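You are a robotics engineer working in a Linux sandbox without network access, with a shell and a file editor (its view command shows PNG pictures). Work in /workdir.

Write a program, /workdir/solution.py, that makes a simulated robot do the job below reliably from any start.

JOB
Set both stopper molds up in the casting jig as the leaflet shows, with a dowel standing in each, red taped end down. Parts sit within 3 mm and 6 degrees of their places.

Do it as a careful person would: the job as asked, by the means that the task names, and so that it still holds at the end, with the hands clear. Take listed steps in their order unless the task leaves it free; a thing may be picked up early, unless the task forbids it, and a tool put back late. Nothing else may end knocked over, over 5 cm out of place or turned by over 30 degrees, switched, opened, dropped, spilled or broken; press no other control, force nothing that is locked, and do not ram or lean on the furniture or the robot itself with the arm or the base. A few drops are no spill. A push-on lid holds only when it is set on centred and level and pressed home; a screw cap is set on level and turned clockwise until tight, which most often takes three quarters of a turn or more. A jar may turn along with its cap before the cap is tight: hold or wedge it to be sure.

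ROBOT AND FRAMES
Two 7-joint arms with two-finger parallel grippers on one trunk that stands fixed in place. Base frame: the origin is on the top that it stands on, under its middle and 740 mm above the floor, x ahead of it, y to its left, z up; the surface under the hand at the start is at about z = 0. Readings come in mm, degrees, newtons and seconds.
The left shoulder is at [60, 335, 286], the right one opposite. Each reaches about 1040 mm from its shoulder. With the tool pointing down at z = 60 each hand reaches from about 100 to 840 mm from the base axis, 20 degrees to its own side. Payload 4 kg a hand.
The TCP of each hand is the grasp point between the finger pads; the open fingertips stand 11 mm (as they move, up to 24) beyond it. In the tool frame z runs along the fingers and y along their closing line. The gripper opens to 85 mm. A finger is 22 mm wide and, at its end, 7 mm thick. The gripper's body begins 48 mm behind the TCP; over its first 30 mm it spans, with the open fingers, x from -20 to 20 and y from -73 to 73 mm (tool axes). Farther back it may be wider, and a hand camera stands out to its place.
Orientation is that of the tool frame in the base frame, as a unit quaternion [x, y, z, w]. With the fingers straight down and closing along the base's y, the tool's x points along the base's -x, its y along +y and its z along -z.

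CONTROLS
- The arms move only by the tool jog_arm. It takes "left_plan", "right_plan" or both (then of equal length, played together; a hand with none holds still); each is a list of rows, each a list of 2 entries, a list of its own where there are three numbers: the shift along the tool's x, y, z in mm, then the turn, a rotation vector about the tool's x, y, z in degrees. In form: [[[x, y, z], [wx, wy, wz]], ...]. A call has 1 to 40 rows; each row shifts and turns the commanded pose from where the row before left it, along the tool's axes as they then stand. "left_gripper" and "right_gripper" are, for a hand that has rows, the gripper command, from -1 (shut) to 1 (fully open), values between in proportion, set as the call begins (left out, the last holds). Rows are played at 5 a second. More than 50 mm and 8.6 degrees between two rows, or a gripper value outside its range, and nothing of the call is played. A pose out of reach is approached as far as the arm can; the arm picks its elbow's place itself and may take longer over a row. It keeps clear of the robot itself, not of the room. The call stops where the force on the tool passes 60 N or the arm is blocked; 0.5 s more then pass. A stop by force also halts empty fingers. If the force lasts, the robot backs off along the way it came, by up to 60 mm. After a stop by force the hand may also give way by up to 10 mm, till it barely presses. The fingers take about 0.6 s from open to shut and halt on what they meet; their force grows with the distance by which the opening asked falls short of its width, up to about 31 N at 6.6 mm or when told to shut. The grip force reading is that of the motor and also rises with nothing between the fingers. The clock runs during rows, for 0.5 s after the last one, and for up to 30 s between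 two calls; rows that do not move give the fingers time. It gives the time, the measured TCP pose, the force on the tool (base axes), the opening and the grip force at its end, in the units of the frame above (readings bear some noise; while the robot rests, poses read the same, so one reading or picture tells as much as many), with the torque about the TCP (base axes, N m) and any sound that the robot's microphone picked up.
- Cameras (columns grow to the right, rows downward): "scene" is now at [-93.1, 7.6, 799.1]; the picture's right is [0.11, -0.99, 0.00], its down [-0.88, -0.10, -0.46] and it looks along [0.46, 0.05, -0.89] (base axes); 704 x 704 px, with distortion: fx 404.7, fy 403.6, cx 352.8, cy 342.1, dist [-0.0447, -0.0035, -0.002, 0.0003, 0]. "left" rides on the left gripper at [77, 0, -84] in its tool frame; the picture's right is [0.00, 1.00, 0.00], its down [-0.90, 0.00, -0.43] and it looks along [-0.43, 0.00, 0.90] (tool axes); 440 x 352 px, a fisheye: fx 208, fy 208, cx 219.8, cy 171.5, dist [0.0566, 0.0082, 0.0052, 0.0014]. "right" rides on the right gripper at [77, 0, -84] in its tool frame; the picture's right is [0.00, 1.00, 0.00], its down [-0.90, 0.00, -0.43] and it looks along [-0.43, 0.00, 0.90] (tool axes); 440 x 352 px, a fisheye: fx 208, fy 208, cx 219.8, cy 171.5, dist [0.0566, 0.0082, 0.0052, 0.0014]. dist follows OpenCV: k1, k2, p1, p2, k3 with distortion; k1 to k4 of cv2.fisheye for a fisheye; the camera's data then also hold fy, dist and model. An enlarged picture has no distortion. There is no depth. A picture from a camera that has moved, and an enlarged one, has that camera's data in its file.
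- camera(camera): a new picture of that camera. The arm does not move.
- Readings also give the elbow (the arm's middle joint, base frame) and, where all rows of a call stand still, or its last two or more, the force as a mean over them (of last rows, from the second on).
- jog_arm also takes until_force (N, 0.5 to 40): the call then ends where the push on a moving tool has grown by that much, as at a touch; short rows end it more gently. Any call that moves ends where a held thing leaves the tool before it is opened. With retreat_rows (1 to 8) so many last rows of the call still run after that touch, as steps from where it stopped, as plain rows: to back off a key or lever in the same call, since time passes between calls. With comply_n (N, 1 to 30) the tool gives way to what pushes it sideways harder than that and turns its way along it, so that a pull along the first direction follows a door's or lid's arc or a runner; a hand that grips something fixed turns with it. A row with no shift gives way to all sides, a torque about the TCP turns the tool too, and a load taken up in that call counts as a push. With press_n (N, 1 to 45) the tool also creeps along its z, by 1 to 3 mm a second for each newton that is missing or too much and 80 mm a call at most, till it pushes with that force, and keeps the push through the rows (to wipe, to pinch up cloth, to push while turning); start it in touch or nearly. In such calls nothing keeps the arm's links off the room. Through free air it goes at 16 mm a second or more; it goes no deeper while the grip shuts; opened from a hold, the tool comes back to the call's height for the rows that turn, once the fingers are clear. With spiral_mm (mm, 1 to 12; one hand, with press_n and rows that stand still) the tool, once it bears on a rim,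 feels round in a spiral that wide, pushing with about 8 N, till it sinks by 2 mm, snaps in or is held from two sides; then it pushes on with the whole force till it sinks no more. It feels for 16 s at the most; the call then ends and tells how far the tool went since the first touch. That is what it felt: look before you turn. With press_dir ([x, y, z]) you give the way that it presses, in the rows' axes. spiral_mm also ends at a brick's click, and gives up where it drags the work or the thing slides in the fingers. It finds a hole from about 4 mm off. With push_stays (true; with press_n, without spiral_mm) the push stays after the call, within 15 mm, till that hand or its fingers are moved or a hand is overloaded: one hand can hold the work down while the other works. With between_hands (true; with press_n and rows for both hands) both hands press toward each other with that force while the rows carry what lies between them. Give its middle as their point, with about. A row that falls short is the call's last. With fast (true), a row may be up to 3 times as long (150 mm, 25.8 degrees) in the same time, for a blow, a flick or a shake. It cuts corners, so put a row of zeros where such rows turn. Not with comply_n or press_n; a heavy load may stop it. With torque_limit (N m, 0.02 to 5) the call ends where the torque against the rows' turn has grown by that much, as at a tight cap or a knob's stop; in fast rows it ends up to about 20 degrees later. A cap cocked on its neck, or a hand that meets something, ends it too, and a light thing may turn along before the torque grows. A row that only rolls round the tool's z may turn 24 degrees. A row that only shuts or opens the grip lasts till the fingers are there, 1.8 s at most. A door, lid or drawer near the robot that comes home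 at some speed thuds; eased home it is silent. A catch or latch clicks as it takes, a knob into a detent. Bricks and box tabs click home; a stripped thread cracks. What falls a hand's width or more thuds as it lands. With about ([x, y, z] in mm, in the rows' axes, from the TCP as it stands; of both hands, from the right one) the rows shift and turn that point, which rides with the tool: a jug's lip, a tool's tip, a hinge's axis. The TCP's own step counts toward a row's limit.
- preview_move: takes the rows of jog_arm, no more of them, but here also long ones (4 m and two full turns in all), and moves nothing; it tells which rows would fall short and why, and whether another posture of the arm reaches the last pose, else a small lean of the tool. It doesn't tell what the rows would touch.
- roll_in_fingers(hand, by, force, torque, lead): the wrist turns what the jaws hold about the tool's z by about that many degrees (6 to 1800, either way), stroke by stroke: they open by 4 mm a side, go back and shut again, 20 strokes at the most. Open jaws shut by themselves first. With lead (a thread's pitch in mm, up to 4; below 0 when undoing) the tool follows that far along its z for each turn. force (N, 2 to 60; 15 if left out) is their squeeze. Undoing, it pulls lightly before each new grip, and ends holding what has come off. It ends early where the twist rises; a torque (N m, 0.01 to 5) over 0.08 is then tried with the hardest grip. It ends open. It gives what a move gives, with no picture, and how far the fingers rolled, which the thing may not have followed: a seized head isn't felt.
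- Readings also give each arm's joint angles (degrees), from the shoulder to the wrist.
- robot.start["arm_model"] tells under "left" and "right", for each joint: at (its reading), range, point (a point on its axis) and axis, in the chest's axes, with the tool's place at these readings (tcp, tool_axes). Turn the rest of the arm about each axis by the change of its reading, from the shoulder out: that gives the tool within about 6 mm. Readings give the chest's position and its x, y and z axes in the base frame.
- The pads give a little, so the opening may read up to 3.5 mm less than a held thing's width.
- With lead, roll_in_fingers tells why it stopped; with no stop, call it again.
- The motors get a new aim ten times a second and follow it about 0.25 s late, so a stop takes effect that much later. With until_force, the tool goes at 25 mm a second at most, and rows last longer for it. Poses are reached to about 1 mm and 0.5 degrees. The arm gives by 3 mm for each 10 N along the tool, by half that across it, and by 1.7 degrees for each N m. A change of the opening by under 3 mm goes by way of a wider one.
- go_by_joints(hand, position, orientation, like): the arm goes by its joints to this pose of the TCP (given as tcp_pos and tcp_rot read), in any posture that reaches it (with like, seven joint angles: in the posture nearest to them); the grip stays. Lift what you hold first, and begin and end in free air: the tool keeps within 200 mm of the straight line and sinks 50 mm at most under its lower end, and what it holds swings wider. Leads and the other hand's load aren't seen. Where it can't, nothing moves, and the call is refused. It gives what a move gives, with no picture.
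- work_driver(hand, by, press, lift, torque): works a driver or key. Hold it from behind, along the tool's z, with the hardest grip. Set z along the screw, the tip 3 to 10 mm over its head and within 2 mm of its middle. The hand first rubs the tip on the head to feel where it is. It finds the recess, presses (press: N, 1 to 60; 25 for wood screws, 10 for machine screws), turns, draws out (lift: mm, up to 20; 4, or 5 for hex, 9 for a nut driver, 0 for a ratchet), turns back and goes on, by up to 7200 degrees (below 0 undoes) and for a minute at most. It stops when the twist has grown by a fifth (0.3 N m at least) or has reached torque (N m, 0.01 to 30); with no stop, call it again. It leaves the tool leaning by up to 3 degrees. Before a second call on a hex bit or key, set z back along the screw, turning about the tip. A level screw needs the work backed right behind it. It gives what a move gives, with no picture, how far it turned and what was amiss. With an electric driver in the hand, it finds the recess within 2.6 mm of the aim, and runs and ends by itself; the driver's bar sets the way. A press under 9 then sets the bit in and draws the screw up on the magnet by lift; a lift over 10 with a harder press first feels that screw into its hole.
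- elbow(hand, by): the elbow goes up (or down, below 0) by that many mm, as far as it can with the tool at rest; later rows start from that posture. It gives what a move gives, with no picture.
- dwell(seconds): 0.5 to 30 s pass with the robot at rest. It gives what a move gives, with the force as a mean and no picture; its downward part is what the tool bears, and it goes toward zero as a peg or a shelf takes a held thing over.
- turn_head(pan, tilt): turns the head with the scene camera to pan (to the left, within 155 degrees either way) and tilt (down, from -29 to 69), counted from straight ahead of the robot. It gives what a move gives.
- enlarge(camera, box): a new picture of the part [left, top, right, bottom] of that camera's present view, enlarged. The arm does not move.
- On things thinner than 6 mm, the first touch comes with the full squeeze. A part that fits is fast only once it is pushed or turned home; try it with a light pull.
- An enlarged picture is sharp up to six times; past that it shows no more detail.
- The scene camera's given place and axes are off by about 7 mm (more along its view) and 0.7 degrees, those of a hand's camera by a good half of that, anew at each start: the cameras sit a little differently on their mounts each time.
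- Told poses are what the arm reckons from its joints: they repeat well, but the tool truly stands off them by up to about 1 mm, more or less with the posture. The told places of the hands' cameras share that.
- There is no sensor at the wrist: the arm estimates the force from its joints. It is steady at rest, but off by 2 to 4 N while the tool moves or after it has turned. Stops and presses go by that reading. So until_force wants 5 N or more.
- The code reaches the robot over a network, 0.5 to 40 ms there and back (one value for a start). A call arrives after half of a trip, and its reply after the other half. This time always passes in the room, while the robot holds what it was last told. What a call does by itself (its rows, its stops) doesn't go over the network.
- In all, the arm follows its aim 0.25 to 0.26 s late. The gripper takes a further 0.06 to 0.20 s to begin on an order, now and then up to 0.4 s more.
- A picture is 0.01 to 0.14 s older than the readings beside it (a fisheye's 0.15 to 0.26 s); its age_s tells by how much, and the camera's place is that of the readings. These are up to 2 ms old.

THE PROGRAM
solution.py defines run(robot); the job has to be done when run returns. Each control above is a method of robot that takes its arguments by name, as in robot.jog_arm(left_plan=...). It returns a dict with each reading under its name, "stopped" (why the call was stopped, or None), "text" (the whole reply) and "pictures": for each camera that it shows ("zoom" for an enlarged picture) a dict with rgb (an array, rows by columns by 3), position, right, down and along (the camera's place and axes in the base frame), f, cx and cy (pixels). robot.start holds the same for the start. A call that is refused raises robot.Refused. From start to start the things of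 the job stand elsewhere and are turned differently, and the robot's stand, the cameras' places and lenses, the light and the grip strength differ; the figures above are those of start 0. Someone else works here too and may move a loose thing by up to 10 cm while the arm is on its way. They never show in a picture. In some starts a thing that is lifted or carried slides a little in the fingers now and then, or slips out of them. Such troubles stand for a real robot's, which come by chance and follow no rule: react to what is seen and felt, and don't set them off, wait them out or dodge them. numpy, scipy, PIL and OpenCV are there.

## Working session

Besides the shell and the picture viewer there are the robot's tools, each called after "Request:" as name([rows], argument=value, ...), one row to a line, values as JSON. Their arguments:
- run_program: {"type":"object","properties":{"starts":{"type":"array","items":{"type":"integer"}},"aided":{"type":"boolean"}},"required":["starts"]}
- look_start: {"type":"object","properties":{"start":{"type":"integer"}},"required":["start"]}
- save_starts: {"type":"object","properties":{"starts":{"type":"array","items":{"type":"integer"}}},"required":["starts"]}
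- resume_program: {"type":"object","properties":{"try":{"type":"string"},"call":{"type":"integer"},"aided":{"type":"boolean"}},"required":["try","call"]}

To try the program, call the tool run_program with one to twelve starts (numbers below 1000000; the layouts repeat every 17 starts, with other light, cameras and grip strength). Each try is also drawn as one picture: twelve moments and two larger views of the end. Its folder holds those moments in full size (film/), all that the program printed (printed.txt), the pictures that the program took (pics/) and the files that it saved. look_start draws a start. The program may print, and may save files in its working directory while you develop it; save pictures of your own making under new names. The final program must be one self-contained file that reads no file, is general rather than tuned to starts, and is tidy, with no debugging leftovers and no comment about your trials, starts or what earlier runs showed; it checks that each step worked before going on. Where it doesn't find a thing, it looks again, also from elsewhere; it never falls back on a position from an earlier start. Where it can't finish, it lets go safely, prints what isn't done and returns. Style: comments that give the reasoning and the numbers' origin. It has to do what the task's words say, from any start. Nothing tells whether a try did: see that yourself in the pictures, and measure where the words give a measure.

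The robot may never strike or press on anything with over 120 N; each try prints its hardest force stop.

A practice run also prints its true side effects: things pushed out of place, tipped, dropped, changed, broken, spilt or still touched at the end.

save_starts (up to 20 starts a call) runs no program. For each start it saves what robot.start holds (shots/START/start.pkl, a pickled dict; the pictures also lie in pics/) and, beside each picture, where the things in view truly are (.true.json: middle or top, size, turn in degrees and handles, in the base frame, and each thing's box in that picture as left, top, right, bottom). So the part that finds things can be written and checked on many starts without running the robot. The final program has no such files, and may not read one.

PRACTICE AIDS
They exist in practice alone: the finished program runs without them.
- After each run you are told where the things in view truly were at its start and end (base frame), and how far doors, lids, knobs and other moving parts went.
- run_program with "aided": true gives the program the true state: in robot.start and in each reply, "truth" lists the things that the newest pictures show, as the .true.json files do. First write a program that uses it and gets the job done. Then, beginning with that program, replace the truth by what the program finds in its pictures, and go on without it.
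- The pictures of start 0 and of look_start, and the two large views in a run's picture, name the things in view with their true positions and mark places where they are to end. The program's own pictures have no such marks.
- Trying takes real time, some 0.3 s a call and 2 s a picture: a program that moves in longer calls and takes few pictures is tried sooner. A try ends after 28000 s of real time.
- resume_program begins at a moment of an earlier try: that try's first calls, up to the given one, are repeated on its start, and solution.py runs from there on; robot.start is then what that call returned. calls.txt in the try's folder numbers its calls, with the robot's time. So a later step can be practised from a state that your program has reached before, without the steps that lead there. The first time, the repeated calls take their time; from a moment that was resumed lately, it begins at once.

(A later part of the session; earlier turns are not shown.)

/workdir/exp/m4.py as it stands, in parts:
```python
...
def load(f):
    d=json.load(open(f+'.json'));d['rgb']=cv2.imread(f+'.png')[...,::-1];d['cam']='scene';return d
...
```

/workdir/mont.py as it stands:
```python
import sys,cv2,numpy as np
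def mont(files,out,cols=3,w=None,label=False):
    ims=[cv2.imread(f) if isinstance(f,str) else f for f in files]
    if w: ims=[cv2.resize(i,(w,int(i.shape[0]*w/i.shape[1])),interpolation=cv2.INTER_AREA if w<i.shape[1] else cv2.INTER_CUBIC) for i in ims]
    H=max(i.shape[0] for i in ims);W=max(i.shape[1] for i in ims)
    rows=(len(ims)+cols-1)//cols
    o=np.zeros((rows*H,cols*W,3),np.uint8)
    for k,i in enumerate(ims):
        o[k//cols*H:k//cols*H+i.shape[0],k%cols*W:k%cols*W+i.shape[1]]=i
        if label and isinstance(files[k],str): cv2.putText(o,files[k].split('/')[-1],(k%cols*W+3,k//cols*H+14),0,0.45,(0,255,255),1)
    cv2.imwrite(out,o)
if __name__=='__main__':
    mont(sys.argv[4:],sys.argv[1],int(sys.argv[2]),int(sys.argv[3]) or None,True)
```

```bash
cd /workdir && cat src/00_head.py src/10_geometry.py src/20_shape.py src/25_kit.py
```

```text
"""Sets two stopper molds up in the casting jig."""
import functools
import itertools
from dataclasses import dataclass, field

import cv2
import numpy as np
from numpy.linalg import norm
from scipy import ndimage
from scipy.spatial import ConvexHull, cKDTree
from scipy.spatial.transform import Rotation


# ---------------------------------------------------------------------------
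# Geometry.  Poses are 4x4 matrices; lengths are in mm and angles in degrees.
# ---------------------------------------------------------------------------

def pose(position=(0, 0, 0), rotation=np.eye(3)):
    T = np.eye(4)
    T[:3, :3], T[:3, 3] = rotation, position
    return T


def shift(x=0.0, y=0.0, z=0.0):
    return pose((x, y, z))


def turn(x=0.0, y=0.0, z=0.0):
    """The turn given by a rotation vector."""
    return pose(rotation=cv2.Rodrigues(np.radians([x, y, z]))[0])


def nudge(v):
    """The pose made of the shift v[:3] and the turn v[3:]."""
    return shift(*v[:3]) @ turn(*v[3:6])


def inverse(T):
    return pose(-T[:3, :3].T @ T[:3, 3], T[:3, :3].T)


def carry(T, points):
    return np.asarray(points, float) @ T[:3, :3].T + T[:3, 3]


def rotvec(T):
    return Rotation.from_matrix(T[:3, :3]).as_rotvec(degrees=True)


def moved(T, v):
    """T shifted by v[:3] and turned by v[3:] about its own origin, both in the outer axes."""
    return pose(T[:3, 3] + v[:3], turn(*v[3:6])[:3, :3] @ T[:3, :3])


def difference(A, B):
    """The v for which moved(B, v) is A."""
    return np.r_[A[:3, 3] - B[:3, 3], rotvec(A @ inverse(B))]


def apart(A, B):
    """Distance and angle between two poses."""
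    v = difference(A, B)
    return norm(v[:3]), norm(v[3:])


def unit(v):
    return v / np.maximum(norm(v, axis=-1, keepdims=True), 1e-9)


def heading(v):
    return np.degrees(np.arctan2(v[1], v[0]))


def wrap(angle):
    return (angle + 180) % 360 - 180


def corners(xs, ys, zs):
    return np.array(list(itertools.product(xs, ys, zs)), float)


class Solid:
    """A convex body, given by its corner points."""

    def __init__(self, points):
        self.points = np.asarray(points, float)
        planes = np.unique(ConvexHull(self.points).equations.round(5), axis=0)
        self.normals, self.offsets = planes[:, :3], planes[:, 3]

    def distance(self, points):
        """How far points lie outside (below 0: inside); near a corner it errs on the short side."""
        return (points @ self.normals.T + self.offsets).max(-1)

    def hides(self, points, eye, grow):
        """Whether the body, grown by so much, stands between each point and the eye."""
        outside = points @ self.normals.T + self.offsets - grow
        rate = (eye - points) @ self.normals.T
        rate[np.abs(rate) < 1e-9] = 1e-9
        crossing = -outside / rate
        enters = np.where(rate < 0, crossing, 0).max(1).clip(0)
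        leaves = np.where(rate > 0, crossing, 1).min(1).clip(None, 1)
        return enters < leaves


def block(xs, ys, zs):
    return Solid(corners(xs, ys, zs))


# ---------------------------------------------------------------------------
# The shapes of the kit.  Each has its origin in the middle of its underside,
# x along its length and z up.
# ---------------------------------------------------------------------------

class Shape:
    """Convex solids for hiding and touching, and the edges that a camera can see."""

    def __init__(self, name, colour, solids, edges, alike=()):
        self.name, self.colour, self.solids = name, colour, solids
        self.edges = np.array(edges, float)
        self.points = np.vstack([s.points for s in solids])
        self.size = np.ptp(self.points, axis=0)
        self.middle = self.points.min(0) + self.size / 2
        # The turns about its middle after which the shape is the same as before.
        self.symmetries = [np.eye(4)] + [shift(*self.middle) @ turn(*v) @ shift(*-self.middle)
                                         for v in alike]

    def edges_seen_from(self, eye):
        return self.edges

    def hides(self, points, eye, grow):
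        return np.any([s.hides(points, eye, grow) for s in self.solids], axis=0)

    def cloud(self):
        """Points at most 5 mm apart all over the shape, for checks of clearance."""
        found = []
        for solid in self.solids:
            spans = zip(solid.points.min(0), solid.points.max(0))
            grid = corners(*[np.linspace(a, b, int((b - a) / 5) + 2) for a, b in spans])
            depth = solid.distance(grid)
            found += [grid[(depth < 0.1) & (depth > -3)], solid.points]
        found = np.vstack(found)
        return found[np.unique((found / 2.5).round(), axis=0, return_index=True)[1]]


class Rod(Shape):
    """A round shape: its two long edges lie where the line of sight grazes it."""

    def edges_seen_from(self, eye):
        radius = self.size[0] / 2
        graze = np.arccos(min(1, radius / norm(eye[:2])))
        angles = np.arctan2(eye[1], eye[0]) + np.array([-graze, graze])
        sides = [corners([radius * np.cos(a)], [radius * np.sin(a)], [0, self.size[2]]) for a in angles]
        return np.concatenate([self.edges, sides])


def ring(xs, ys, z):
    return np.array([[xs[0], ys[0], z], [xs[1], ys[0], z], [xs[1], ys[1], z], [xs[0], ys[1], z]], float)


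def span(width, middle=0.0):
    return middle - width / 2, middle + width / 2


def arc(radius, z, x=0.0, y=0.0, angles=range(0, 360, 20)):
    a = np.radians(angles)
    return np.c_[x + radius * np.cos(a), y + radius * np.sin(a), np.full(len(a), z)]


def chain(points):
    return list(zip(points[:-1], points[1:]))


def loop(points):
    return list(zip(points, np.roll(points, -1, axis=0)))


def tube(*rings):
    """The edges round each ring and from each ring to the next."""
    return [e for r in rings for e in loop(r)] + [e for a, b in chain(rings) for e in zip(a, b)]


def plate(name, colour, size, recesses, bores=(), alike=()):
    """A block with a row of recesses (x, y, length, width, floor height) and bores (x, y, diameter)."""
    xs, ys, zs = span(size[0]), span(size[1]), (0, size[2])
    edges = tube(*[ring(xs, ys, z) for z in zs])
    solids, begin = [], xs[0]
    for x, y, length, width, floor in sorted(recesses):
        along, across = span(length, x), span(width, y)
        edges += tube(ring(along, across, floor), ring(along, across, size[2]))
        solids.append(block((begin, along[0]), ys, zs))
        # The side walls reach 1 mm into their neighbours, so that no sight passes between them.
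        wide = span(length + 2, x)
        solids += [block(wide, (ys[0], across[0]), zs), block(wide, (across[1], ys[1]), zs)]
        if floor:
            solids.append(block(wide, ys, (0, floor)))
        begin = along[1]
    solids.append(block((begin, xs[1]), ys, zs))
    edges += [e for x, y, diameter in bores for z in zs for e in loop(arc(diameter / 2, z, x, y))]
    return Shape(name, colour, solids, edges, alike)


# All sizes below were measured in enlarged pictures of the kit, to about 0.2 mm.
MOLD_X, UPRIGHT_X = 48.0, 118.0         # from the jig's middle to a pocket, and to a slot
JIG_TOP, JIG_FLOOR = 24.0, 10.0         # heights of its face, and of the floor of pockets and slots
HALF_TOP, HALF_FLOOR = 46.0, 12.0       # heights of a mold half, and of the floor of its hollow
SHOULDER, TENON_TOP = 100.0, 124.0      # heights on an upright
BAR_HEIGHT = 20.0
DOWEL_LENGTH, TAPE_LENGTH = 170.0, 55.0
SIDES = (-1, 1)
HALF_TURNS = ((0, 0, 180), (180, 0, 0), (0, 180, 0))


def mold_half():
    """A block with a 2 mm chamfer round its top and half a cone cut out of its +y face."""
    foot, neck = (ring(span(49.8), span(21.8), z) for z in (0, HALF_TOP - 2))
    top = ring(span(46), span(18), HALF_TOP)
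    mouth = arc(17.8, HALF_TOP, y=11, angles=np.linspace(186.5, 353.5, 13))
    floor = arc(13.5, HALF_FLOOR, y=10.9, angles=np.linspace(180, 360, 13))
    lips = arc(17.5, HALF_TOP - 2, y=10.9, angles=[180, 360])
    round_back = [3, 0, 1, 2]
    edges = (loop(foot) + list(zip(foot, neck)) + list(zip(neck, top)) + loop(floor)
             + chain(np.r_[floor[:1], lips[:1], neck[round_back], lips[1:], floor[-1:]])
             + loop(np.r_[top[round_back], mouth[::-1]]))
    # The wall is cut into convex wedges, each from a piece of the cone to the nearest corners.
    wedges = (([0, 2], [3, 0]), ([2, 4], [0]), ([4, 6], [0]), ([6], [0, 1]),
              ([6, 8], [1]), ([8, 10], [1]), ([10, 12], [1, 2]))
    solids = [Solid(np.r_[mouth[a], floor[a], foot[c], neck[c], top[c]]) for a, c in wedges]
    return Shape("mold half", "purple", solids + [Solid(np.r_[foot, foot + [0, 0, HALF_FLOOR]])], edges)


def upright():
    """A post with a square tenon, whose tip has a 2 mm chamfer."""
    body = [ring(span(29.9), span(19.9), z) for z in (0, SHOULDER)]
    tenon = [ring(span(w), span(w), z) for w, z in ((14, SHOULDER), (14, TENON_TOP - 2), (10, TENON_TOP))]
    return Shape("upright", "oak", [Solid(np.vstack(body)), Solid(np.vstack(tenon))],
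                 tube(*body) + tube(*tenon), HALF_TURNS[:1])


def dowel():
    """The taped end is at z = 0.  Both ends have a 1 mm chamfer."""
    rings = [arc(3, 0), arc(4, 1), arc(4, DOWEL_LENGTH - 1), arc(3, DOWEL_LENGTH)]
    edges = [e for r in rings + [arc(4, TAPE_LENGTH)] for e in loop(r)]
    return Rod("dowel", "dowel", [Solid(np.vstack(rings))], edges, [(0, 0, a) for a in range(20, 360, 20)])


def leaflet():
    """A 420 x 300 mm sheet that leans at 60 degrees on a prop; the origin is under its lower edge."""
    sheet = carry(shift(z=3) @ turn(x=60), ring(span(420), (0, 300), 0))
    return Shape("leaflet", "paper", [Solid(np.r_[sheet, ring(span(420), (0, 195), 0)])], loop(sheet))


HALF, UPRIGHT, DOWEL, LEAFLET = mold_half(), upright(), dowel(), leaflet()
JIG = plate("jig", "pine", (299.8, 99.8, JIG_TOP),
            [(s * x, 0, length, width, JIG_FLOOR) for s in SIDES
             for x, length, width in ((MOLD_X, 51.1, 45.1), (UPRIGHT_X, 30.9, 20.9))], alike=HALF_TURNS[:1])
RACK = plate("dowel rack", "pine", (149.9, 89.9, 26), [(s * 40, 22, 31.5, 21.5, 4) for s in SIDES])
RACK_HOLES = [shift(s * 40, -25, 4) for s in SIDES]
COLLAR = plate("collar", "blue", (155.8, 53.8, 20), [(s * MOLD_X, 0, 51.2, 45.2, 0) for s in SIDES],
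               alike=HALF_TURNS)
BAR = plate("bridge bar", "walnut", (275.8, 31.8, BAR_HEIGHT),
            [(s * UPRIGHT_X, 0, 15.5, 15.5, 0) for s in SIDES],
            bores=[(s * MOLD_X, 0, 9.4) for s in SIDES], alike=HALF_TURNS)


def post(radius, heights, x=0.0, y=0.0):
    return Solid(np.vstack([arc(radius, z, x, y, range(0, 360, 30)) for z in heights]))


def fingertip(gap):
    """How far beyond the TCP the fingers end: they swing on 57 mm links, from 11 (open) to 24."""
    return np.sqrt(57.0 ** 2 - (gap / 2 - 6) ** 2) - 33


@functools.lru_cache(maxsize=None)
def hand(gap):
    """The gripper and wrist in the tool frame, measured in pictures of them from two sides."""
    y, z = gap / 2, fingertip(gap)
    solids = []
    for s in SIDES:
        links = [(x * width, s * b, c) for x in SIDES for width, b, c in (
            (20, y + 1, z - 39), (20, y + 15, z - 39), (14, y + 31, z - 44), (14, y + 31, z - 53),
            (14, 68, -82), (14, 68, -98), (20, 5, -85))]
        solids += [block(span(22), (s * y, s * (y + 7)), (z - 38, z)),
                   block(span(16), (s * (y + 6), s * (y + 14.5)), (z - 40, z - 6)), Solid(links)]
    palm = Solid(np.r_[ring(span(40), span(40), -46), ring(span(40), span(84), -78), ring(span(76), span(84), -112)])
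    return Shape("hand", None, solids + [
        palm, post(47, (-355, -110)), block((-54, -30), span(36), (-122, -84)),
        block((30, 97), span(36), (-118, -78)), block((30, 82), span(94), (-175, -126))], [])


# The robot's own fixed parts: the foot, bracket and pole of the head, and the arms' bases.
TRUNK = Shape("trunk", None, [post(49, (0, 65)), block((-60, 77), span(62), (60, 116)),
                              Solid(np.r_[arc(22, 110, x=-5), arc(22, 720, x=-125)])], [])
ARM_BASE = Shape("arm base", None, [post(52, (0, 200)), post(85, (200, 345))], [])
```

```bash
cd /workdir && cat src/30_view.py src/40_fit.py src/50_arm.py; cat exp/dev.py; cat exp/c2.py
```

```text
# ---------------------------------------------------------------------------
# Pictures.
# ---------------------------------------------------------------------------

# Hue (from, to; degrees) and least saturation of the materials, once the table is made grey.
COLOURS = {
    "purple": (255, 315, 0.22),
    "blue": (205, 245, 0.35),
    "walnut": (-10, 32, 0.14),
    "oak": (20, 42, 0.30),
    "pine": (25, 55, 0.25),
    "dowel": (-20, 55, 0.20),
    "red": (-20, 12, 0.50),
    "any": (-180, 540, 0.27),
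}


class View:
    """An enlarged picture, which has no distortion, with the camera that took it."""

    def __init__(self, picture, camera):
        self.camera = camera
        self.rgb = picture["rgb"].astype(np.float32)
        self.size = self.rgb.shape[1::-1]
        self.f, self.centre = picture["f"], np.array([picture["cx"], picture["cy"]])
        self.told = told_pose(picture)
        self._likeness = {}

    @property
    def pose(self):
        return self.told @ self.camera.correction

    def pixels(self, points):
        """Where points given in the camera's frame appear."""
        return points[..., :2] / np.maximum(points[..., 2:], 1) * self.f + self.centre

    def shows(self, points, border=0):
        uv = self.pixels(points)
        return (points[..., 2] > 10) & ((uv >= border) & (uv <= np.array(self.size) - 1 - border)).all(-1)

    def rays(self, uv):
        uv = (np.asarray(uv, float) - self.centre) / self.f
        return unit(np.concatenate([uv, np.ones(uv.shape[:-1] + (1,))], -1) @ self.pose[:3, :3].T)

    def at_height(self, uv, z):
        """The points of height z that lie behind these pixels."""
        rays, eye = self.rays(uv), self.pose[:3, 3]
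        return eye + rays * (z - eye[2]) / np.minimum(rays[..., 2:], -0.01)

    def hsv(self):
        balanced = cv2.GaussianBlur(self.rgb, (0, 0), 0.8) / self.camera.grey
        return cv2.cvtColor(balanced.astype(np.float32), cv2.COLOR_RGB2HSV)

    def likeness(self, colour):
        """For each pixel, 0 to 1: how much it looks like that material."""
        if colour not in self._likeness:
            low, high, least = COLOURS[colour]
            hue, saturation, value = np.moveaxis(self.hsv, 2, 0)
            within = (high - low) / 2 - np.abs(wrap(hue - (low + high) / 2))
            # Near black, grain alone looks saturated.
            saturation = saturation * value / (value + 8)
            likeness = (within / 8 + 0.5).clip(0, 1) * ((saturation / least - 1) * 2 + 0.5).clip(0, 1)
            self._likeness[colour] = likeness.astype(np.float32)
        return self._likeness[colour]


def told_pose(picture):
    axes = np.c_[picture["right"], picture["down"], picture["along"]]
    return pose(picture["position"], Rotation.from_matrix(axes).as_matrix())


# ---------------------------------------------------------------------------
# Fitting shapes to the edges in pictures.
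# ---------------------------------------------------------------------------

def visible_samples(view, shape, T, blockers, spacing):
    """Points about `spacing` pixels apart on the edges in view, and the edges' directions there.

    T is the shape's pose in the camera's frame; blockers are (shape, pose) in that frame too.
    """
    eye = inverse(T)[:3, 3]
    edges = shape.edges_seen_from(eye)
    edges = edges[(carry(T, edges)[..., 2] > 10).all(1)]
    ends = view.pixels(carry(T, edges))
    lengths = norm(ends[:, 1] - ends[:, 0], axis=1)
    along = np.arange(spacing / 2, lengths.sum(), spacing)
    index = np.searchsorted(np.cumsum(lengths), along)
    back = (np.cumsum(lengths)[index] - along) / lengths[index]
    ways = edges[index, 1] - edges[index, 0]
    points = edges[index, 1] - back[:, None] * ways
    keep = view.shows(carry(T, points), border=4)
    points, ways = points[keep], ways[keep]
    # An edge lies on its own shape, which is shrunk a little for the test; other things are grown,
    # since their places are less sure and their own edges would mislead.
    keep = ~shape.hides(points, eye, -0.15)
    for other, B in blockers:
        keep &= ~other.hides(carry(inverse(B) @ T, points), inverse(B)[:3, 3], 0.3)
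    return points[keep], unit(ways[keep])


def silhouette(view, shape, T):
    mask = np.zeros(view.size[::-1], np.uint8)
    for solid in shape.solids:
        points = carry(T, solid.points)
        points[:, 2] = points[:, 2].clip(5)
        outline = cv2.convexHull((view.pixels(points) * 16).astype(np.int32))
        cv2.fillConvexPoly(mask, outline, 1, shift=4)
    return mask


def sample(image, uv):
    uv = uv.astype(np.float32)
    return cv2.remap(image, uv[..., 0], uv[..., 1], cv2.INTER_LINEAR, borderMode=cv2.BORDER_REPLICATE)


class EdgeSearch:
    """For each sample on a shape's edges: the picture's edges that lie across it, and their merit."""

    KEPT = 6

    def __init__(self, view, shape, T, blockers, reach_mm):
        self.view = view
        self.points, ways = visible_samples(view, shape, T, blockers, spacing=5)
        if len(self.points) > 500:
            some = np.linspace(0, len(self.points) - 1, 500).astype(int)
            self.points, ways = self.points[some], ways[some]
        self.count = len(self.points)
        self.uv = view.pixels(carry(T, self.points))
        tangent = unit(view.pixels(carry(T, self.points + 0.1 * ways)) - self.uv)
        self.normal = tangent[:, ::-1] * [1, -1]
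        self.scale = view.f / carry(T, self.points)[:, 2]
        self.offsets, self.merits = np.zeros((2, self.count, self.KEPT))
        self.outline = np.zeros(self.count, bool)
        if self.count:
            reach = int(np.clip(reach_mm * np.median(self.scale), 4, 90)) + 3
            self._scan(shape, T, tangent, np.arange(-reach, reach + 1.0))

    def _scan(self, shape, T, tangent, steps):
        lines = self.uv[:, None] + steps[:, None] * self.normal[:, None]
        strips = [lines + k * tangent[:, None] for k in range(-3, 4)]
        tone = np.mean([sample(self.view.rgb, s) for s in strips], axis=0)
        own = np.mean([sample(self.view.likeness(shape.colour), s) for s in strips[1::2]], axis=0)
        slope = norm(ndimage.gaussian_filter1d(tone, 0.9, axis=1, order=1), axis=2)
        before, after = np.roll(slope, 1, 1), np.roll(slope, -1, 1)
        # Set against the brightness, an edge in shadow counts nearly as much as one in light.
        # Grain reaches about 0.01 on that scale; edges that are far stronger all count the same.
        strength = slope / (tone.mean(2) + 40)
        merit = strength ** 2 / (strength ** 2 + 0.03 ** 2) * ((slope >= before) & (slope > after))
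        merit[:, :3] = merit[:, -3:] = 0
        # The shape's colour has to lie on the side where the shape is, and rather not on the other.
        mask = silhouette(self.view, shape, T).astype(np.float32)
        inside = [sample(mask, (self.uv + k * self.normal)[:, None]) > 0.5 for k in (-2.5, 2.5)]
        for covered, k in zip(inside, (3, -3)):
            beside = np.roll(own, k, 1)
            merit *= np.where(covered, 0.15 + 0.85 * beside, 1 - 0.6 * beside)
        self.outline = (inside[0] != inside[1])[:, 0]
        fraction = (0.5 * (after - before) / np.maximum(2 * slope - before - after, 1e-9)).clip(-1, 1)
        best = np.argsort(-merit, axis=1)[:, :self.KEPT]
        self.offsets = np.take_along_axis(steps + fraction, best, 1)
        self.merits = np.take_along_axis(merit, best, 1)

    def displacement(self, T):
        return ((self.view.pixels(carry(T, self.points)) - self.uv) * self.normal).sum(1)


@dataclass
class Fit:
    x: np.ndarray       # the parameters found
    support: list       # for each shape in each view, 0 to 1: how well edges bear its outline out
    counts: list        # how many samples of that outline were in view

    @property
    def quality(self):
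        return float(np.dot(self.support, self.counts) / max(sum(self.counts), 20))


def fit_edges(scene, spread, reaches=(5.0, 1.5, 0.6), tries=24):
    """Finds the parameters x for which scene(x) matches the pictures best.

    scene(x) lists (view, shape, pose in the camera's frame, blockers).  spread is how far each
    parameter is likely to be from 0.  The search narrows over `reaches` (mm across an edge).
    """
    spread = np.asarray(spread, float)
    x = np.zeros(len(spread))
    for stage, reach in enumerate(reaches):
        searches = [EdgeSearch(*entry, reach) for entry in scene(x)]
        if not sum(s.count for s in searches):
            return Fit(x, [0.0] * len(searches), [0] * len(searches))
        # Pixels across each edge for one spread of each parameter.
        J = np.transpose([np.concatenate([s.displacement(entry[2])
                                          for s, entry in zip(searches, scene(x + 0.01 * step))]) / 0.01
                          for step in np.diag(spread)])
        offsets, merits, scale = (np.concatenate([getattr(s, key) for s in searches])
                                  for key in ("offsets", "merits", "scale"))
        # Several beginnings, so that an edge does not settle for its neighbour.
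        u = np.random.default_rng(0).normal(size=(1 if stage else tries, len(x)))
        u[0] = 0
        for share in np.geomspace(0.3, 0.02, 9):
            blur = np.maximum(share * reach * scale, 0.7)
            for _ in range(2):
                misses = offsets - (u @ J.T)[..., None]
                pull = merits * np.exp(-0.5 * (misses / blur[:, None]) ** 2)
                total = pull.sum(2)
                # Neighbouring samples share their errors: four of them count as one.
                trust = 0.25 / ((total + 0.15) * blur ** 2)
                normal = (J.T * (trust * total)[:, None]) @ J + np.eye(len(x))
                gradient = (trust * (pull * misses).sum(2)) @ J - (u + x / spread)
                u += np.linalg.solve(normal, gradient[..., None])[..., 0]
        best = np.argmax(0.25 * np.log(total + 0.15).sum(1) - 0.5 * ((u + x / spread) ** 2).sum(1))
        x = x + u[best] * spread
    met = ((np.abs(misses[best]) < 1.5) * (merits / 0.3).clip(0, 1)).max(1)
    pieces = np.split(met, np.cumsum([s.count for s in searches])[:-1])
    counts = [int(s.outline.sum()) for s in searches]
    return Fit(x, [p[s.outline].sum() / max(n, 1) for p, s, n in zip(pieces, searches, counts)], counts)


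# ---------------------------------------------------------------------------
# The robot: its cameras and arms.
# ---------------------------------------------------------------------------

class Trouble(Exception):
    """A step did not work out; it may be tried again after a fresh look."""


class Dropped(Trouble):
    """The thing held has left the fingers."""


# The hand camera's place in the tool frame, from the robot's description.
HAND_CAMERA = pose((77, 0, -84), (turn(y=-25.5) @ turn(z=90))[:3, :3])
OPEN = 85.0


def pointing_down(x, y, z, yaw):
    """The tool straight down; at yaw 0 it closes along y with its camera on the robot's side."""
    return shift(x, y, z) @ turn(z=yaw) @ turn(y=180)


class Camera:
    def __init__(self, robot, name):
        self.robot, self.name = robot, name
        self.lens = robot.start["pictures"][name]
        self.told = told_pose(self.lens)
        self.correction = np.eye(4)     # from its told pose to its true one
        self.grey = np.ones(3)          # the colour in which it shows the table

    def enlarge(self, box):
        reply = self.robot.enlarge(camera=self.name, box=[int(b) for b in box])
        view = View(reply["pictures"]["zoom"], self)
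        self.told = view.told
        return view

    def frame(self, points, margin=8.0):
        """An enlarged picture that holds these points (base frame) and `margin` mm round them."""
        lens = self.lens
        points = carry(inverse(self.told @ self.correction), points)
        points = (points[:, None] + corners(span(2 * margin), span(2 * margin), [0])).reshape(1, -1, 3)
        points[..., 2] = points[..., 2].clip(20)
        matrix = np.array([[lens["f"], 0, lens["cx"]], [0, lens["fy"], lens["cy"]], [0, 0, 1]])
        project = cv2.fisheye.projectPoints if lens["model"] == "fisheye" else cv2.projectPoints
        uv = project(points, np.zeros(3), np.zeros(3), matrix, np.array(lens["dist"], float))[0]
        size = np.array(lens["rgb"].shape[1::-1])
        low = np.clip(uv.reshape(-1, 2).min(0), 0, size - 30)
        return self.enlarge(np.r_[low, np.clip(uv.reshape(-1, 2).max(0) + 1, low + 30, size)])


class Linkage:
    """An arm with its third joint at 0: the elbow then stands straight above the line from
    shoulder to wrist, well clear of the table, and the joint angles have a closed form."""

    def __init__(self, model, chest):
        axes, points, T = [], [], chest
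        for axis, point, angle in zip(model["axis"], model["point"], model["at"]):
            axes.append(T[:3, :3] @ axis)
            points.append(carry(T, point))
            T = T @ shift(*point) @ turn(*-angle * unit(np.array(axis))) @ shift(*-np.array(point))
        # With all readings at 0 the arm points straight up, and each axis lies along y or z.
        self.signs = np.sign(np.sum(axes, axis=1))
        self.shoulder = np.r_[points[0][:2], points[1][2]]
        self.upper, self.fore = points[3][2] - points[1][2], points[5][2] - points[3][2]
        self.aside = points[5][1] - points[0][1]
        tool = T @ pose(model["tcp"], np.transpose(model["tool_axes"]))
        self.tool = shift(z=tool[2, 3] - points[5][2]) @ turn(z=heading(tool[:3, 0]))
        self.limits = np.array(model["range"], float)

    def frames(self, q):
        """The poses of elbow, wrist and tool."""
        a = q * self.signs
        elbow = shift(*self.shoulder) @ turn(z=a[0]) @ turn(y=a[1]) @ shift(0, self.aside, self.upper)
        wrist = elbow @ turn(y=a[3]) @ shift(z=self.fore)
        return elbow, wrist, wrist @ turn(z=a[4]) @ turn(y=a[5]) @ turn(z=a[6]) @ self.tool

    def postures(self, T):
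        """The two sets of joint angles (wrist bent either way) that come nearest to the tool pose."""
        goal = T @ inverse(self.tool)
        v = goal[:3, 3] - self.shoulder
        out = np.sqrt(max(v[0] ** 2 + v[1] ** 2 - self.aside ** 2, 1))
        cosine = (out ** 2 + v[2] ** 2 - self.upper ** 2 - self.fore ** 2) / (2 * self.upper * self.fore)
        bend = np.arccos(np.clip(cosine, -1, 1))
        lean = heading([v[2], out]) - heading([self.upper + self.fore * np.cos(bend), self.fore * np.sin(bend)])
        a = np.array([heading(v) - heading([out, self.aside]), lean, 0, np.degrees(bend), 0, 0, 0])
        rest = inverse(self.frames(a * self.signs)[1]) @ goal
        found = []
        for way in (1, -1):
            a[4] = heading(way * rest[:2, 2])
            a[5] = way * heading([rest[2, 2], norm(rest[:2, 2])])
            a[6] = heading((turn(y=-a[5]) @ turn(z=-a[4]) @ rest)[:3, 0])
            found.append(a * self.signs)
        return found

    def allows(self, q):
        """Whether the joints keep some room; the elbow needs little, as the pose alone sets it."""
        room = np.array([40, 5, 0, 1, 10, 4, 10])
        return bool(np.all((q > self.limits[:, 0] + room) & (q < self.limits[:, 1] - room)) and q[3] > 20)

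    def reaches(self, T):
        return self.allows(self.postures(T)[0])


class Arm:
    # A row may shift by 50 mm and turn by 8.6 degrees, or roll by 24 if it does nothing else.
    ROW_MM, ROW_DEGREES, ROWS = 48.0, 8.3, 40

    def __init__(self, robot, side):
        self.robot, self.side = robot, side
        start = robot.start
        chest = pose(start["chest position"], np.transpose(start["chest axes"]))
        self.linkage = Linkage(start["arm_model"][side], chest)
        self.camera = Camera(robot, side)
        self.note(start)
        self.aim = self.tcp             # the commanded pose, as far as it is known
        self.opening = OPEN
        # Out to its own side and above all that stands about, the arm hides the least from the head.
        self.outward = np.sign(self.linkage.shoulder[1])
        self.rest = pointing_down(230, 640 * self.outward, 400, 150 * self.outward)

    def note(self, reply):
        self.reply = reply
        self.tcp = pose(self.read("tcp_pos"), Rotation.from_quat(self.read("tcp_rot")).as_matrix())
        self.gap = float(self.read("finger_gap"))
        self.camera.told = self.tcp @ HAND_CAMERA

    def read(self, name):
        return np.array(self.reply[f"{self.side}_{name}"], float)

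    def rows(self, poses, mm, degrees):
        """Rows of at most that size which lead from the present aim through the poses."""
        rows, here = [], self.aim
        for goal in poses:
            begin, way = here, difference(goal, here)
            count = int(max(norm(way[:3]) / mm, norm(way[3:]) / degrees)) + 1
            for k in range(1, count + 1):
                there = moved(begin, way * k / count)
                step = inverse(here) @ there
                rows.append([step[:3, 3].tolist(), rotvec(step).tolist()])
                here = there
        return rows

    def jog(self, poses, speed=240.0, **options):
        """Goes through the poses at up to `speed` mm/s.  Gives why it was stopped, or None."""
        rows = self.rows(poses, min(speed / 5, self.ROW_MM), self.ROW_DEGREES)
        for first in range(0, len(rows), self.ROWS):
            self.note(self.robot.jog_arm(**{f"{self.side}_plan": rows[first:first + self.ROWS],
                                            f"{self.side}_gripper": 2 * self.opening / OPEN - 1}, **options))
            if self.reply["stopped"]:
                # After a stop the robot takes the place where it stands as its aim.
                self.aim = self.tcp
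                return self.reply["stopped"]
        self.aim = poses[-1]
        return None

    def can_follow(self, poses):
        rows = self.rows(poses, 1000, 120)
        try:
            return "fall short" not in self.robot.preview_move(**{f"{self.side}_plan": rows})["text"]
        except self.robot.Refused:
            return False

    def swing(self, begin, goal, present=False):
        """Poses along an even turn of all joints, which keeps each of them within its range."""
        q0, q1 = self.linkage.postures(begin)[0], self.linkage.postures(goal)[0]
        if present:
            # With its elbow elsewhere, the real arm may stand where the last joint here has wrapped.
            actual = self.read("joint angles")
            q0[6] = actual[6] + wrap(q0[6] - actual[6])
        count = int(np.abs(q1 - q0).max() / 20) + 1
        return [self.linkage.frames(q)[2] for q in np.linspace(q0, q1, count + 1)[1:-1]] + [goal]

    def settle(self):
        """A picture is up to 0.26 s older than its readings, so the arm has to stand that long."""
        self.note(self.robot.dwell(seconds=0.5))


import glob,pickle,time,sys
for _f in sorted(glob.glob('/workdir/src/[0-9]*.py')): exec(compile(open(_f).read(),_f,'exec'))
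sys.path.insert(0,'/workdir')
from mont import mont
np.set_printoptions(precision=2,suppress=True,linewidth=170)
class Cam:
    def __init__(s,grey=(1,1,1)): s.correction=np.eye(4);s.grey=np.array(grey,float)/np.mean(grey)
def overlay(view,items,gain=1.5,up=1):
    im=np.ascontiguousarray(np.clip(view.rgb[...,::-1]*gain,0,255).astype(np.uint8))
    if up>1: im=cv2.resize(im,None,fx=up,fy=up,interpolation=cv2.INTER_CUBIC)
    for shape,T,bl in items:
        P,_=visible_samples(view,shape,T,bl,5)
        for u in view.pixels(carry(T,P)): cv2.circle(im,tuple((((u+.5)*up-.5)*16).round().astype(int)),10,(0,255,0),-1,cv2.LINE_AA,4)
    return im
import json
def loadpic(f):
    f=f[:-4] if f.endswith('.png') else f
    d=json.load(open(f+'.json'));d['rgb']=cv2.imread(f+'.png')[...,::-1];return d
exec(open('/workdir/exp/dev.py').read())
SH={'mold half':HALF,'mold collar':COLLAR,'upright':UPRIGHT,'bridge bar':BAR,'taped dowel':DOWEL}
def truth(st):
    th=json.load(open(f'shots/{st%17}/pics/000_scene.true.json'))['things'];out=[]
    for t in th:
        if t['name'] in SH: out.append((SH[t['name']],shift(*t['centre'][:2],t['foot_top_z'][0])@turn(z=t['yaw'])))
    d=np.mean([T[:3,3] for s,T in out if s is DOWEL],0)
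    return out+[(JIG,shift(d[0]-15,d[1]+255)@turn(z=-90)),(RACK,shift(d[0]+25,d[1])@turn(z=-90))]
if __name__=='__main__':
  sets=[(st,f,'scene') for st in(0,5,15) for f in (f'runs/006_start{st}/pics/009_zoom',f'runs/006_start{st}/pics/010_zoom')]+[(2,f'runs/004_start2/pics/{n}_zoom','left') for n in('014','040','048','061','071','078')]+[(2,f'runs/004_start2/pics/{n}_zoom','right') for n in('101','114','118','126','133')]
  for st,f,c in sets:
    g={(0,'scene'):[88,92,98],(5,'scene'):[98,92,90],(15,'scene'):[93,99,106],(2,'left'):[102,110,118],(2,'right'):[125,133,138]}[st,c]
    v=View(loadpic(f),Cam(g));TT=truth(st)
    px=v.rgb.reshape(-1,3);px=px[np.ptp(px,axis=1)<.25*px.max(1)];g=np.median(px/px.mean(1,keepdims=True),0);v.camera.grey=g
    if c=='scene':
        J=TT[-2][1];r=fit_edges(lambda x:[(v,JIG,inverse(v.pose)@moved(J,x),[])],[10,10,6,.5,.5,.5],(30,8,2),tries=60);v.camera.correction=inverse(v.told)@J@inverse(moved(J,r.x))@v.told
    print(st,f[-8:],g,np.median(px));seen=set()
    for s,T in TT:
        Tc=inverse(v.pose)@T
        if not v.shows(carry(Tc,s.middle),20) or s in seen: continue
        r=fit_edges(lambda x:[(v,s,inverse(v.pose)@moved(T,x),[])],[4,4,4,.5,.5,1],(10,3,1));Tc=inverse(v.pose)@moved(T,r.x);seen.add(s)
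        m=cv2.erode(silhouette(v,s,Tc),np.ones((3,3)))>0;h=v.hsv[m];h[:,0]=(h[:,0]+30)%360-30
        P=np.percentile(h,[5,50,95],axis=0);print(f'   {s.name:11} q{r.quality:.2f}',P[:,0].round(),P[:,1],P[:,2].round(), r.x[:2] if s in(RACK,DOWEL) else '')
```

View /workdir/start0/pics/000_scene.png

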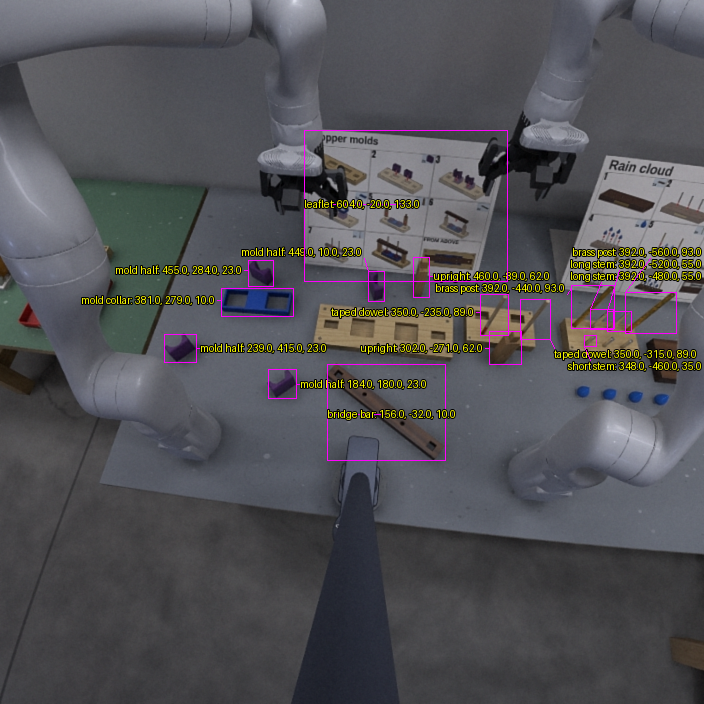

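```bash
cd /workdir && ls runs runs/006_start5/pics exp && cat solution.py | sed -n '692,800p' && python mont.py /tmp/a.png 2 1400 runs/006_start5/pics/009_zoom.png runs/006_start5/pics/010_zoom.png runs/006_start15/pics/009_zoom.png runs/006_start15/pics/010_zoom.png; cat shots/0/pics/000_scene.true.json | head -c 3000
```

```text
exp:
base.py
c2.py
chroma.py
dev.py
e1.py
e2.py
g1.py
g2.py
g3.py
m1.py
m2.py
m3.py
m4.py
m5.py
m6.py

runs:
002_start2
003_start2
004_start2
005_start2
006_start0
006_start15
006_start5
007_start15
008_start15

runs/006_start5/pics:
000_left.json
000_left.png
000_right.json
000_right.png
000_scene.json
000_scene.png
008_zoom.json
008_zoom.png
009_zoom.json
009_zoom.png
010_zoom.json
010_zoom.png
011_zoom.json
011_zoom.png
012_zoom.json
012_zoom.png
{"time_s": 0.0, "things": [{"name": "mold half", "centre": [184.0, 180.0, 23.0], "size": [50.0, 22.0, 46.0], "yaw": -45.0, "tilt": 0, "foot_top_z": [0.0, 46.0], "box": [268, 369, 296, 398]}, {"name": "mold half", "centre": [455.0, 284.0, 23.0], "size": [50.0, 22.0, 46.0], "yaw": -117.0, "tilt": 0, "foot_top_z": [0.0, 46.0], "box": [248, 260, 273, 286]}, {"name": "mold half", "centre": [449.0, 10.0, 23.0], "size": [50.0, 22.0, 46.0], "yaw": -157.0, "tilt": 0, "foot_top_z": [0.0, 46.0], "box": [368, 271, 384, 301]}, {"name": "mold half", "centre": [239.0, 415.0, 23.0], "size": [50.0, 22.0, 46.0], "yaw": -42.0, "tilt": 0, "foot_top_z": [0.0, 46.0], "box": [164, 334, 196, 362]}, {"name": "mold collar", "centre": [381.0, 279.0, 10.0], "size": [156.0, 54.0, 20.0], "yaw": 92.0, "tilt": 0, "foot_top_z": [0.0, 20.0], "box": [221, 288, 293, 316]}, {"name": "upright", "centre": [302.0, -271.0, 62.0], "size": [30.0, 20.0, 124.0], "yaw": 99.0, "tilt": 0, "foot_top_z": [0.0, 124.0], "box": [489, 331, 521, 364]},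 {"name": "taped dowel", "centre": [350.0, -235.0, 89.0], "size": [8.0, 8.0, 170.0], "yaw": -90.0, "tilt": 0, "foot_top_z": [4.0, 174.0], "box": [480, 294, 508, 335]}, {"name": "upright", "centre": [460.0, -89.0, 62.0], "size": [30.0, 20.0, 124.0], "yaw": 3.0, "tilt": 0, "foot_top_z": [0.0, 124.0], "box": [413, 257, 429, 297]}, {"name": "taped dowel", "centre": [350.0, -315.0, 89.0], "size": [8.0, 8.0, 170.0], "yaw": -90.0, "tilt": 0, "foot_top_z": [4.0, 174.0], "box": [520, 299, 550, 339]}, {"name": "bridge bar", "centre": [156.0, -32.0, 10.0], "size": [276.0, 32.0, 20.0], "yaw": 57.0, "tilt": 0, "foot_top_z": [0.0, 20.0], "box": [327, 364, 445, 460]}, {"name": "leaflet", "centre": [604.0, -20.0, 133.0], "size": [420.0, 193.0, 265.0], "yaw": -90.0, "tilt": 0, "foot_top_z": [0.0, 265.0], "box": [304, 130, 507, 281]}, {"name": "brass post", "centre": [392.0, -440.0, 93.0], "size": [10.0, 10.0, 175.0], "yaw": -90.0, "tilt": 0, "foot_top_z": [5.0, 180.0], "box": [571, 285, 614, 328]}, {"name": "long stem", "centre": [392.0, -480.0, 55.0], "size": [8.0, 8.0, 100.0], "yaw": -90.0, "tilt": 0, "foot_top_z": [5.0, 105.0], "box": [590, 309, 613, 329]}, {"name": "short stem", "centre": [348.0, -460.0, 35.0], "size": [8.0, 8.0, 60.0], "yaw": -90.0, "tilt": 0, "foot_top_z": [5.0, 65.0], "box": [584, 335, 596, 346]}, {"name": "long stem", "centre": [392.0, -520.0, 55.0], "size": [8.0, 8.0, 100.0], "yaw": -90.0, "tilt": 0, "foot_top_z": [5.0, 105.0], "box": [607, 311, 631, 331]}, {"name": "brass post", "centre": [392.0, -560.0, 93.0], "size": [10.0, 10.0, 175.0], "yaw": -90.0, "tilt": 0, "foot_top_z": [5.0, 180.0], "box": [625, 292, 676, 333]}]}
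```

View /tmp/a.png

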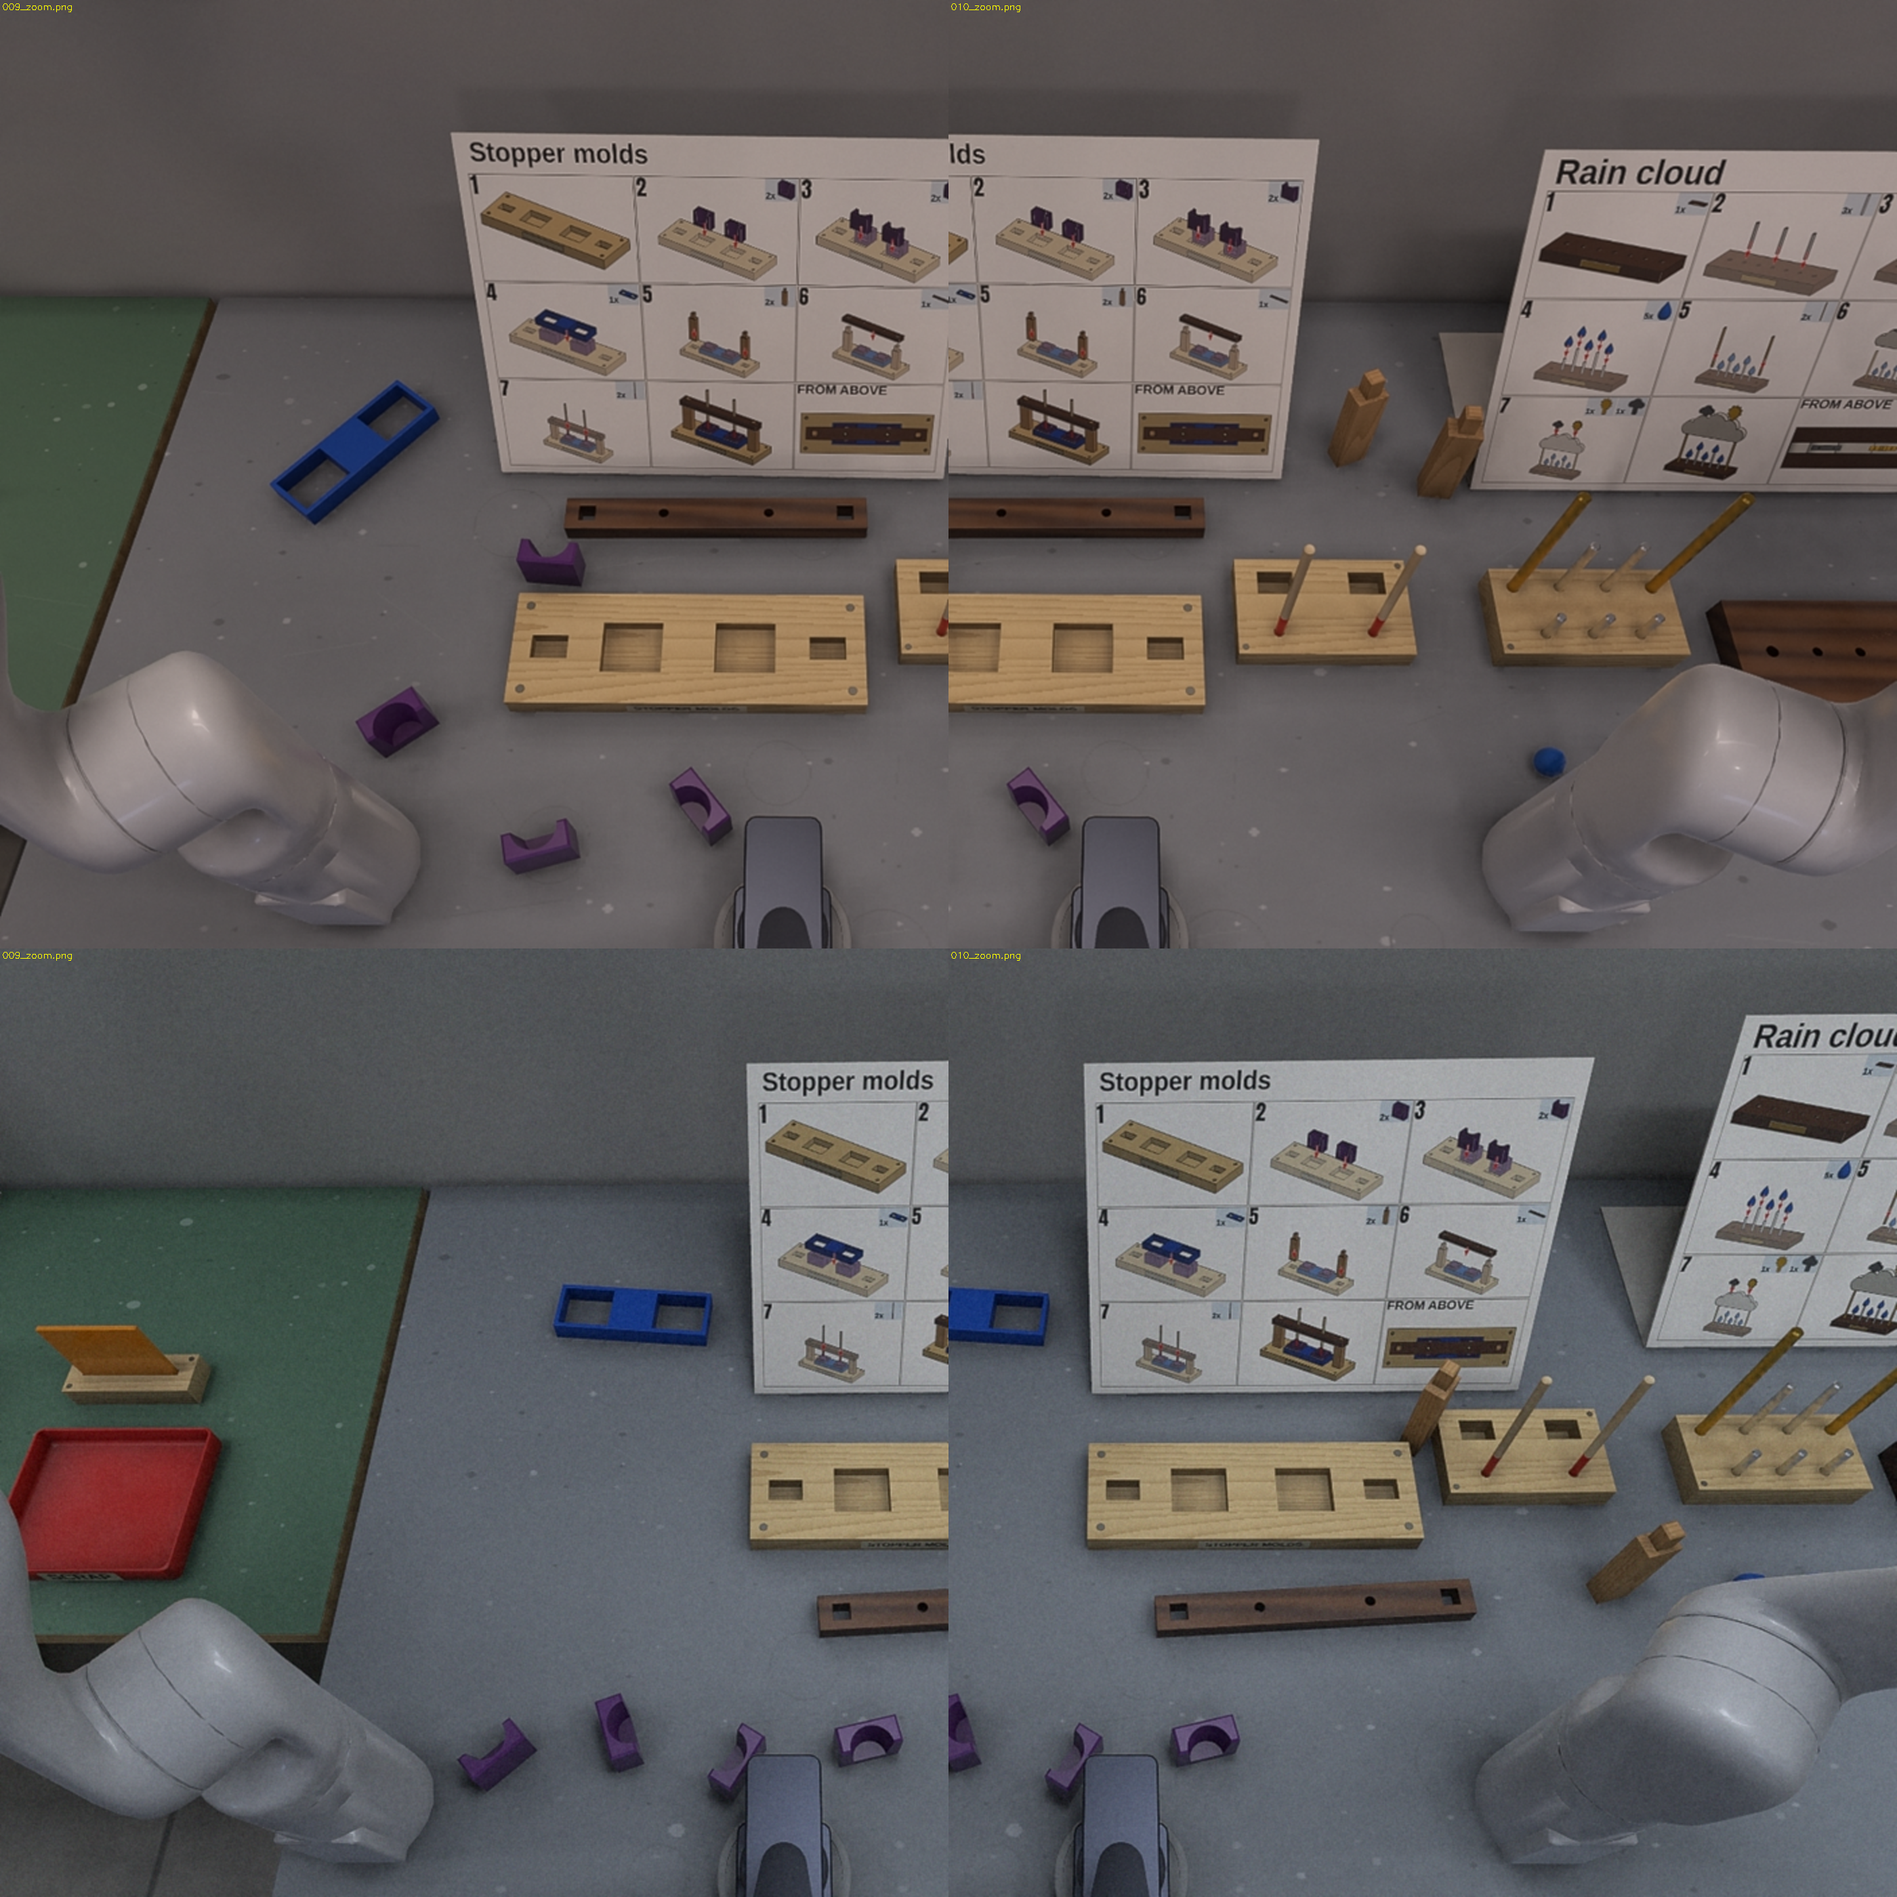

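```bash
cd /workdir && cat runs/006_start5/calls.txt | head -20; ls runs/006_start5; cat runs/006_start5/pics/008_zoom.json; python mont.py /tmp/a.png 3 600 runs/006_start5/pics/008_zoom.png runs/006_start15/pics/008_zoom.png runs/006_start0/pics/008_zoom.png; python - <<'E'
import json
for st in range(17):
    th=json.load(open(f'shots/{st}/pics/000_scene.true.json'))['things']
    print(st,[(t['name'][:7],t['centre'][:2],t['yaw']) for t in th if t['name']=='leaflet'], sorted(set(t['name'] for t in th)-{'mold half','mold collar','upright','bridge bar','taped dowel','leaflet','brass post','long stem','short stem'}))
E
```

```text
1 0.1 s preview_move
2 6.2 s jog_arm
3 6.2 s preview_move
4 12.0 s jog_arm
5 13.1 s turn_head
6 13.1 s enlarge
7 13.2 s enlarge
8 13.2 s enlarge
9 13.2 s enlarge
10 13.2 s enlarge
calls.txt
film
film.png
pics
printed.txt
solution.py
{"position": [-92.0, 0.1, 799.8], "right": [0.0016, -1.0, 0.0], "down": [-0.8836, -0.0014, -0.4683], "along": [0.4683, 0.0008, -0.8836], "f": 347.1, "cx": 353.5, "cy": 336.3, "age_s": 0.048}0 [('leaflet', [604.0, -20.0], -90.0)] []
1 [('leaflet', [567.0, -64.0], -90.0)] []
2 [('leaflet', [608.0, -53.0], -89.0)] []
3 [('leaflet', [581.0, 24.0], -92.0)] []
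4 [('leaflet', [616.0, -1.0], -92.0)] []
5 [('leaflet', [516.0, 57.0], -91.0)] []
6 [('leaflet', [603.0, 51.0], -92.0)] []
7 [('leaflet', [620.0, 4.0], -89.0)] []
8 [('leaflet', [519.0, -130.0], -91.0)] []
9 [('leaflet', [569.0, -1.0], -89.0)] []
10 [('leaflet', [608.0, 12.0], -90.0)] []
11 [('leaflet', [607.0, 105.0], -93.0)] []
12 [('leaflet', [554.0, 30.0], -90.0)] []
13 [('leaflet', [603.0, -14.0], -97.0)] []
14 [('leaflet', [575.0, 71.0], -89.0)] []
15 [('leaflet', [551.0, -181.0], -90.0)] []
16 [('leaflet', [607.0, 34.0], -86.0)] []
```

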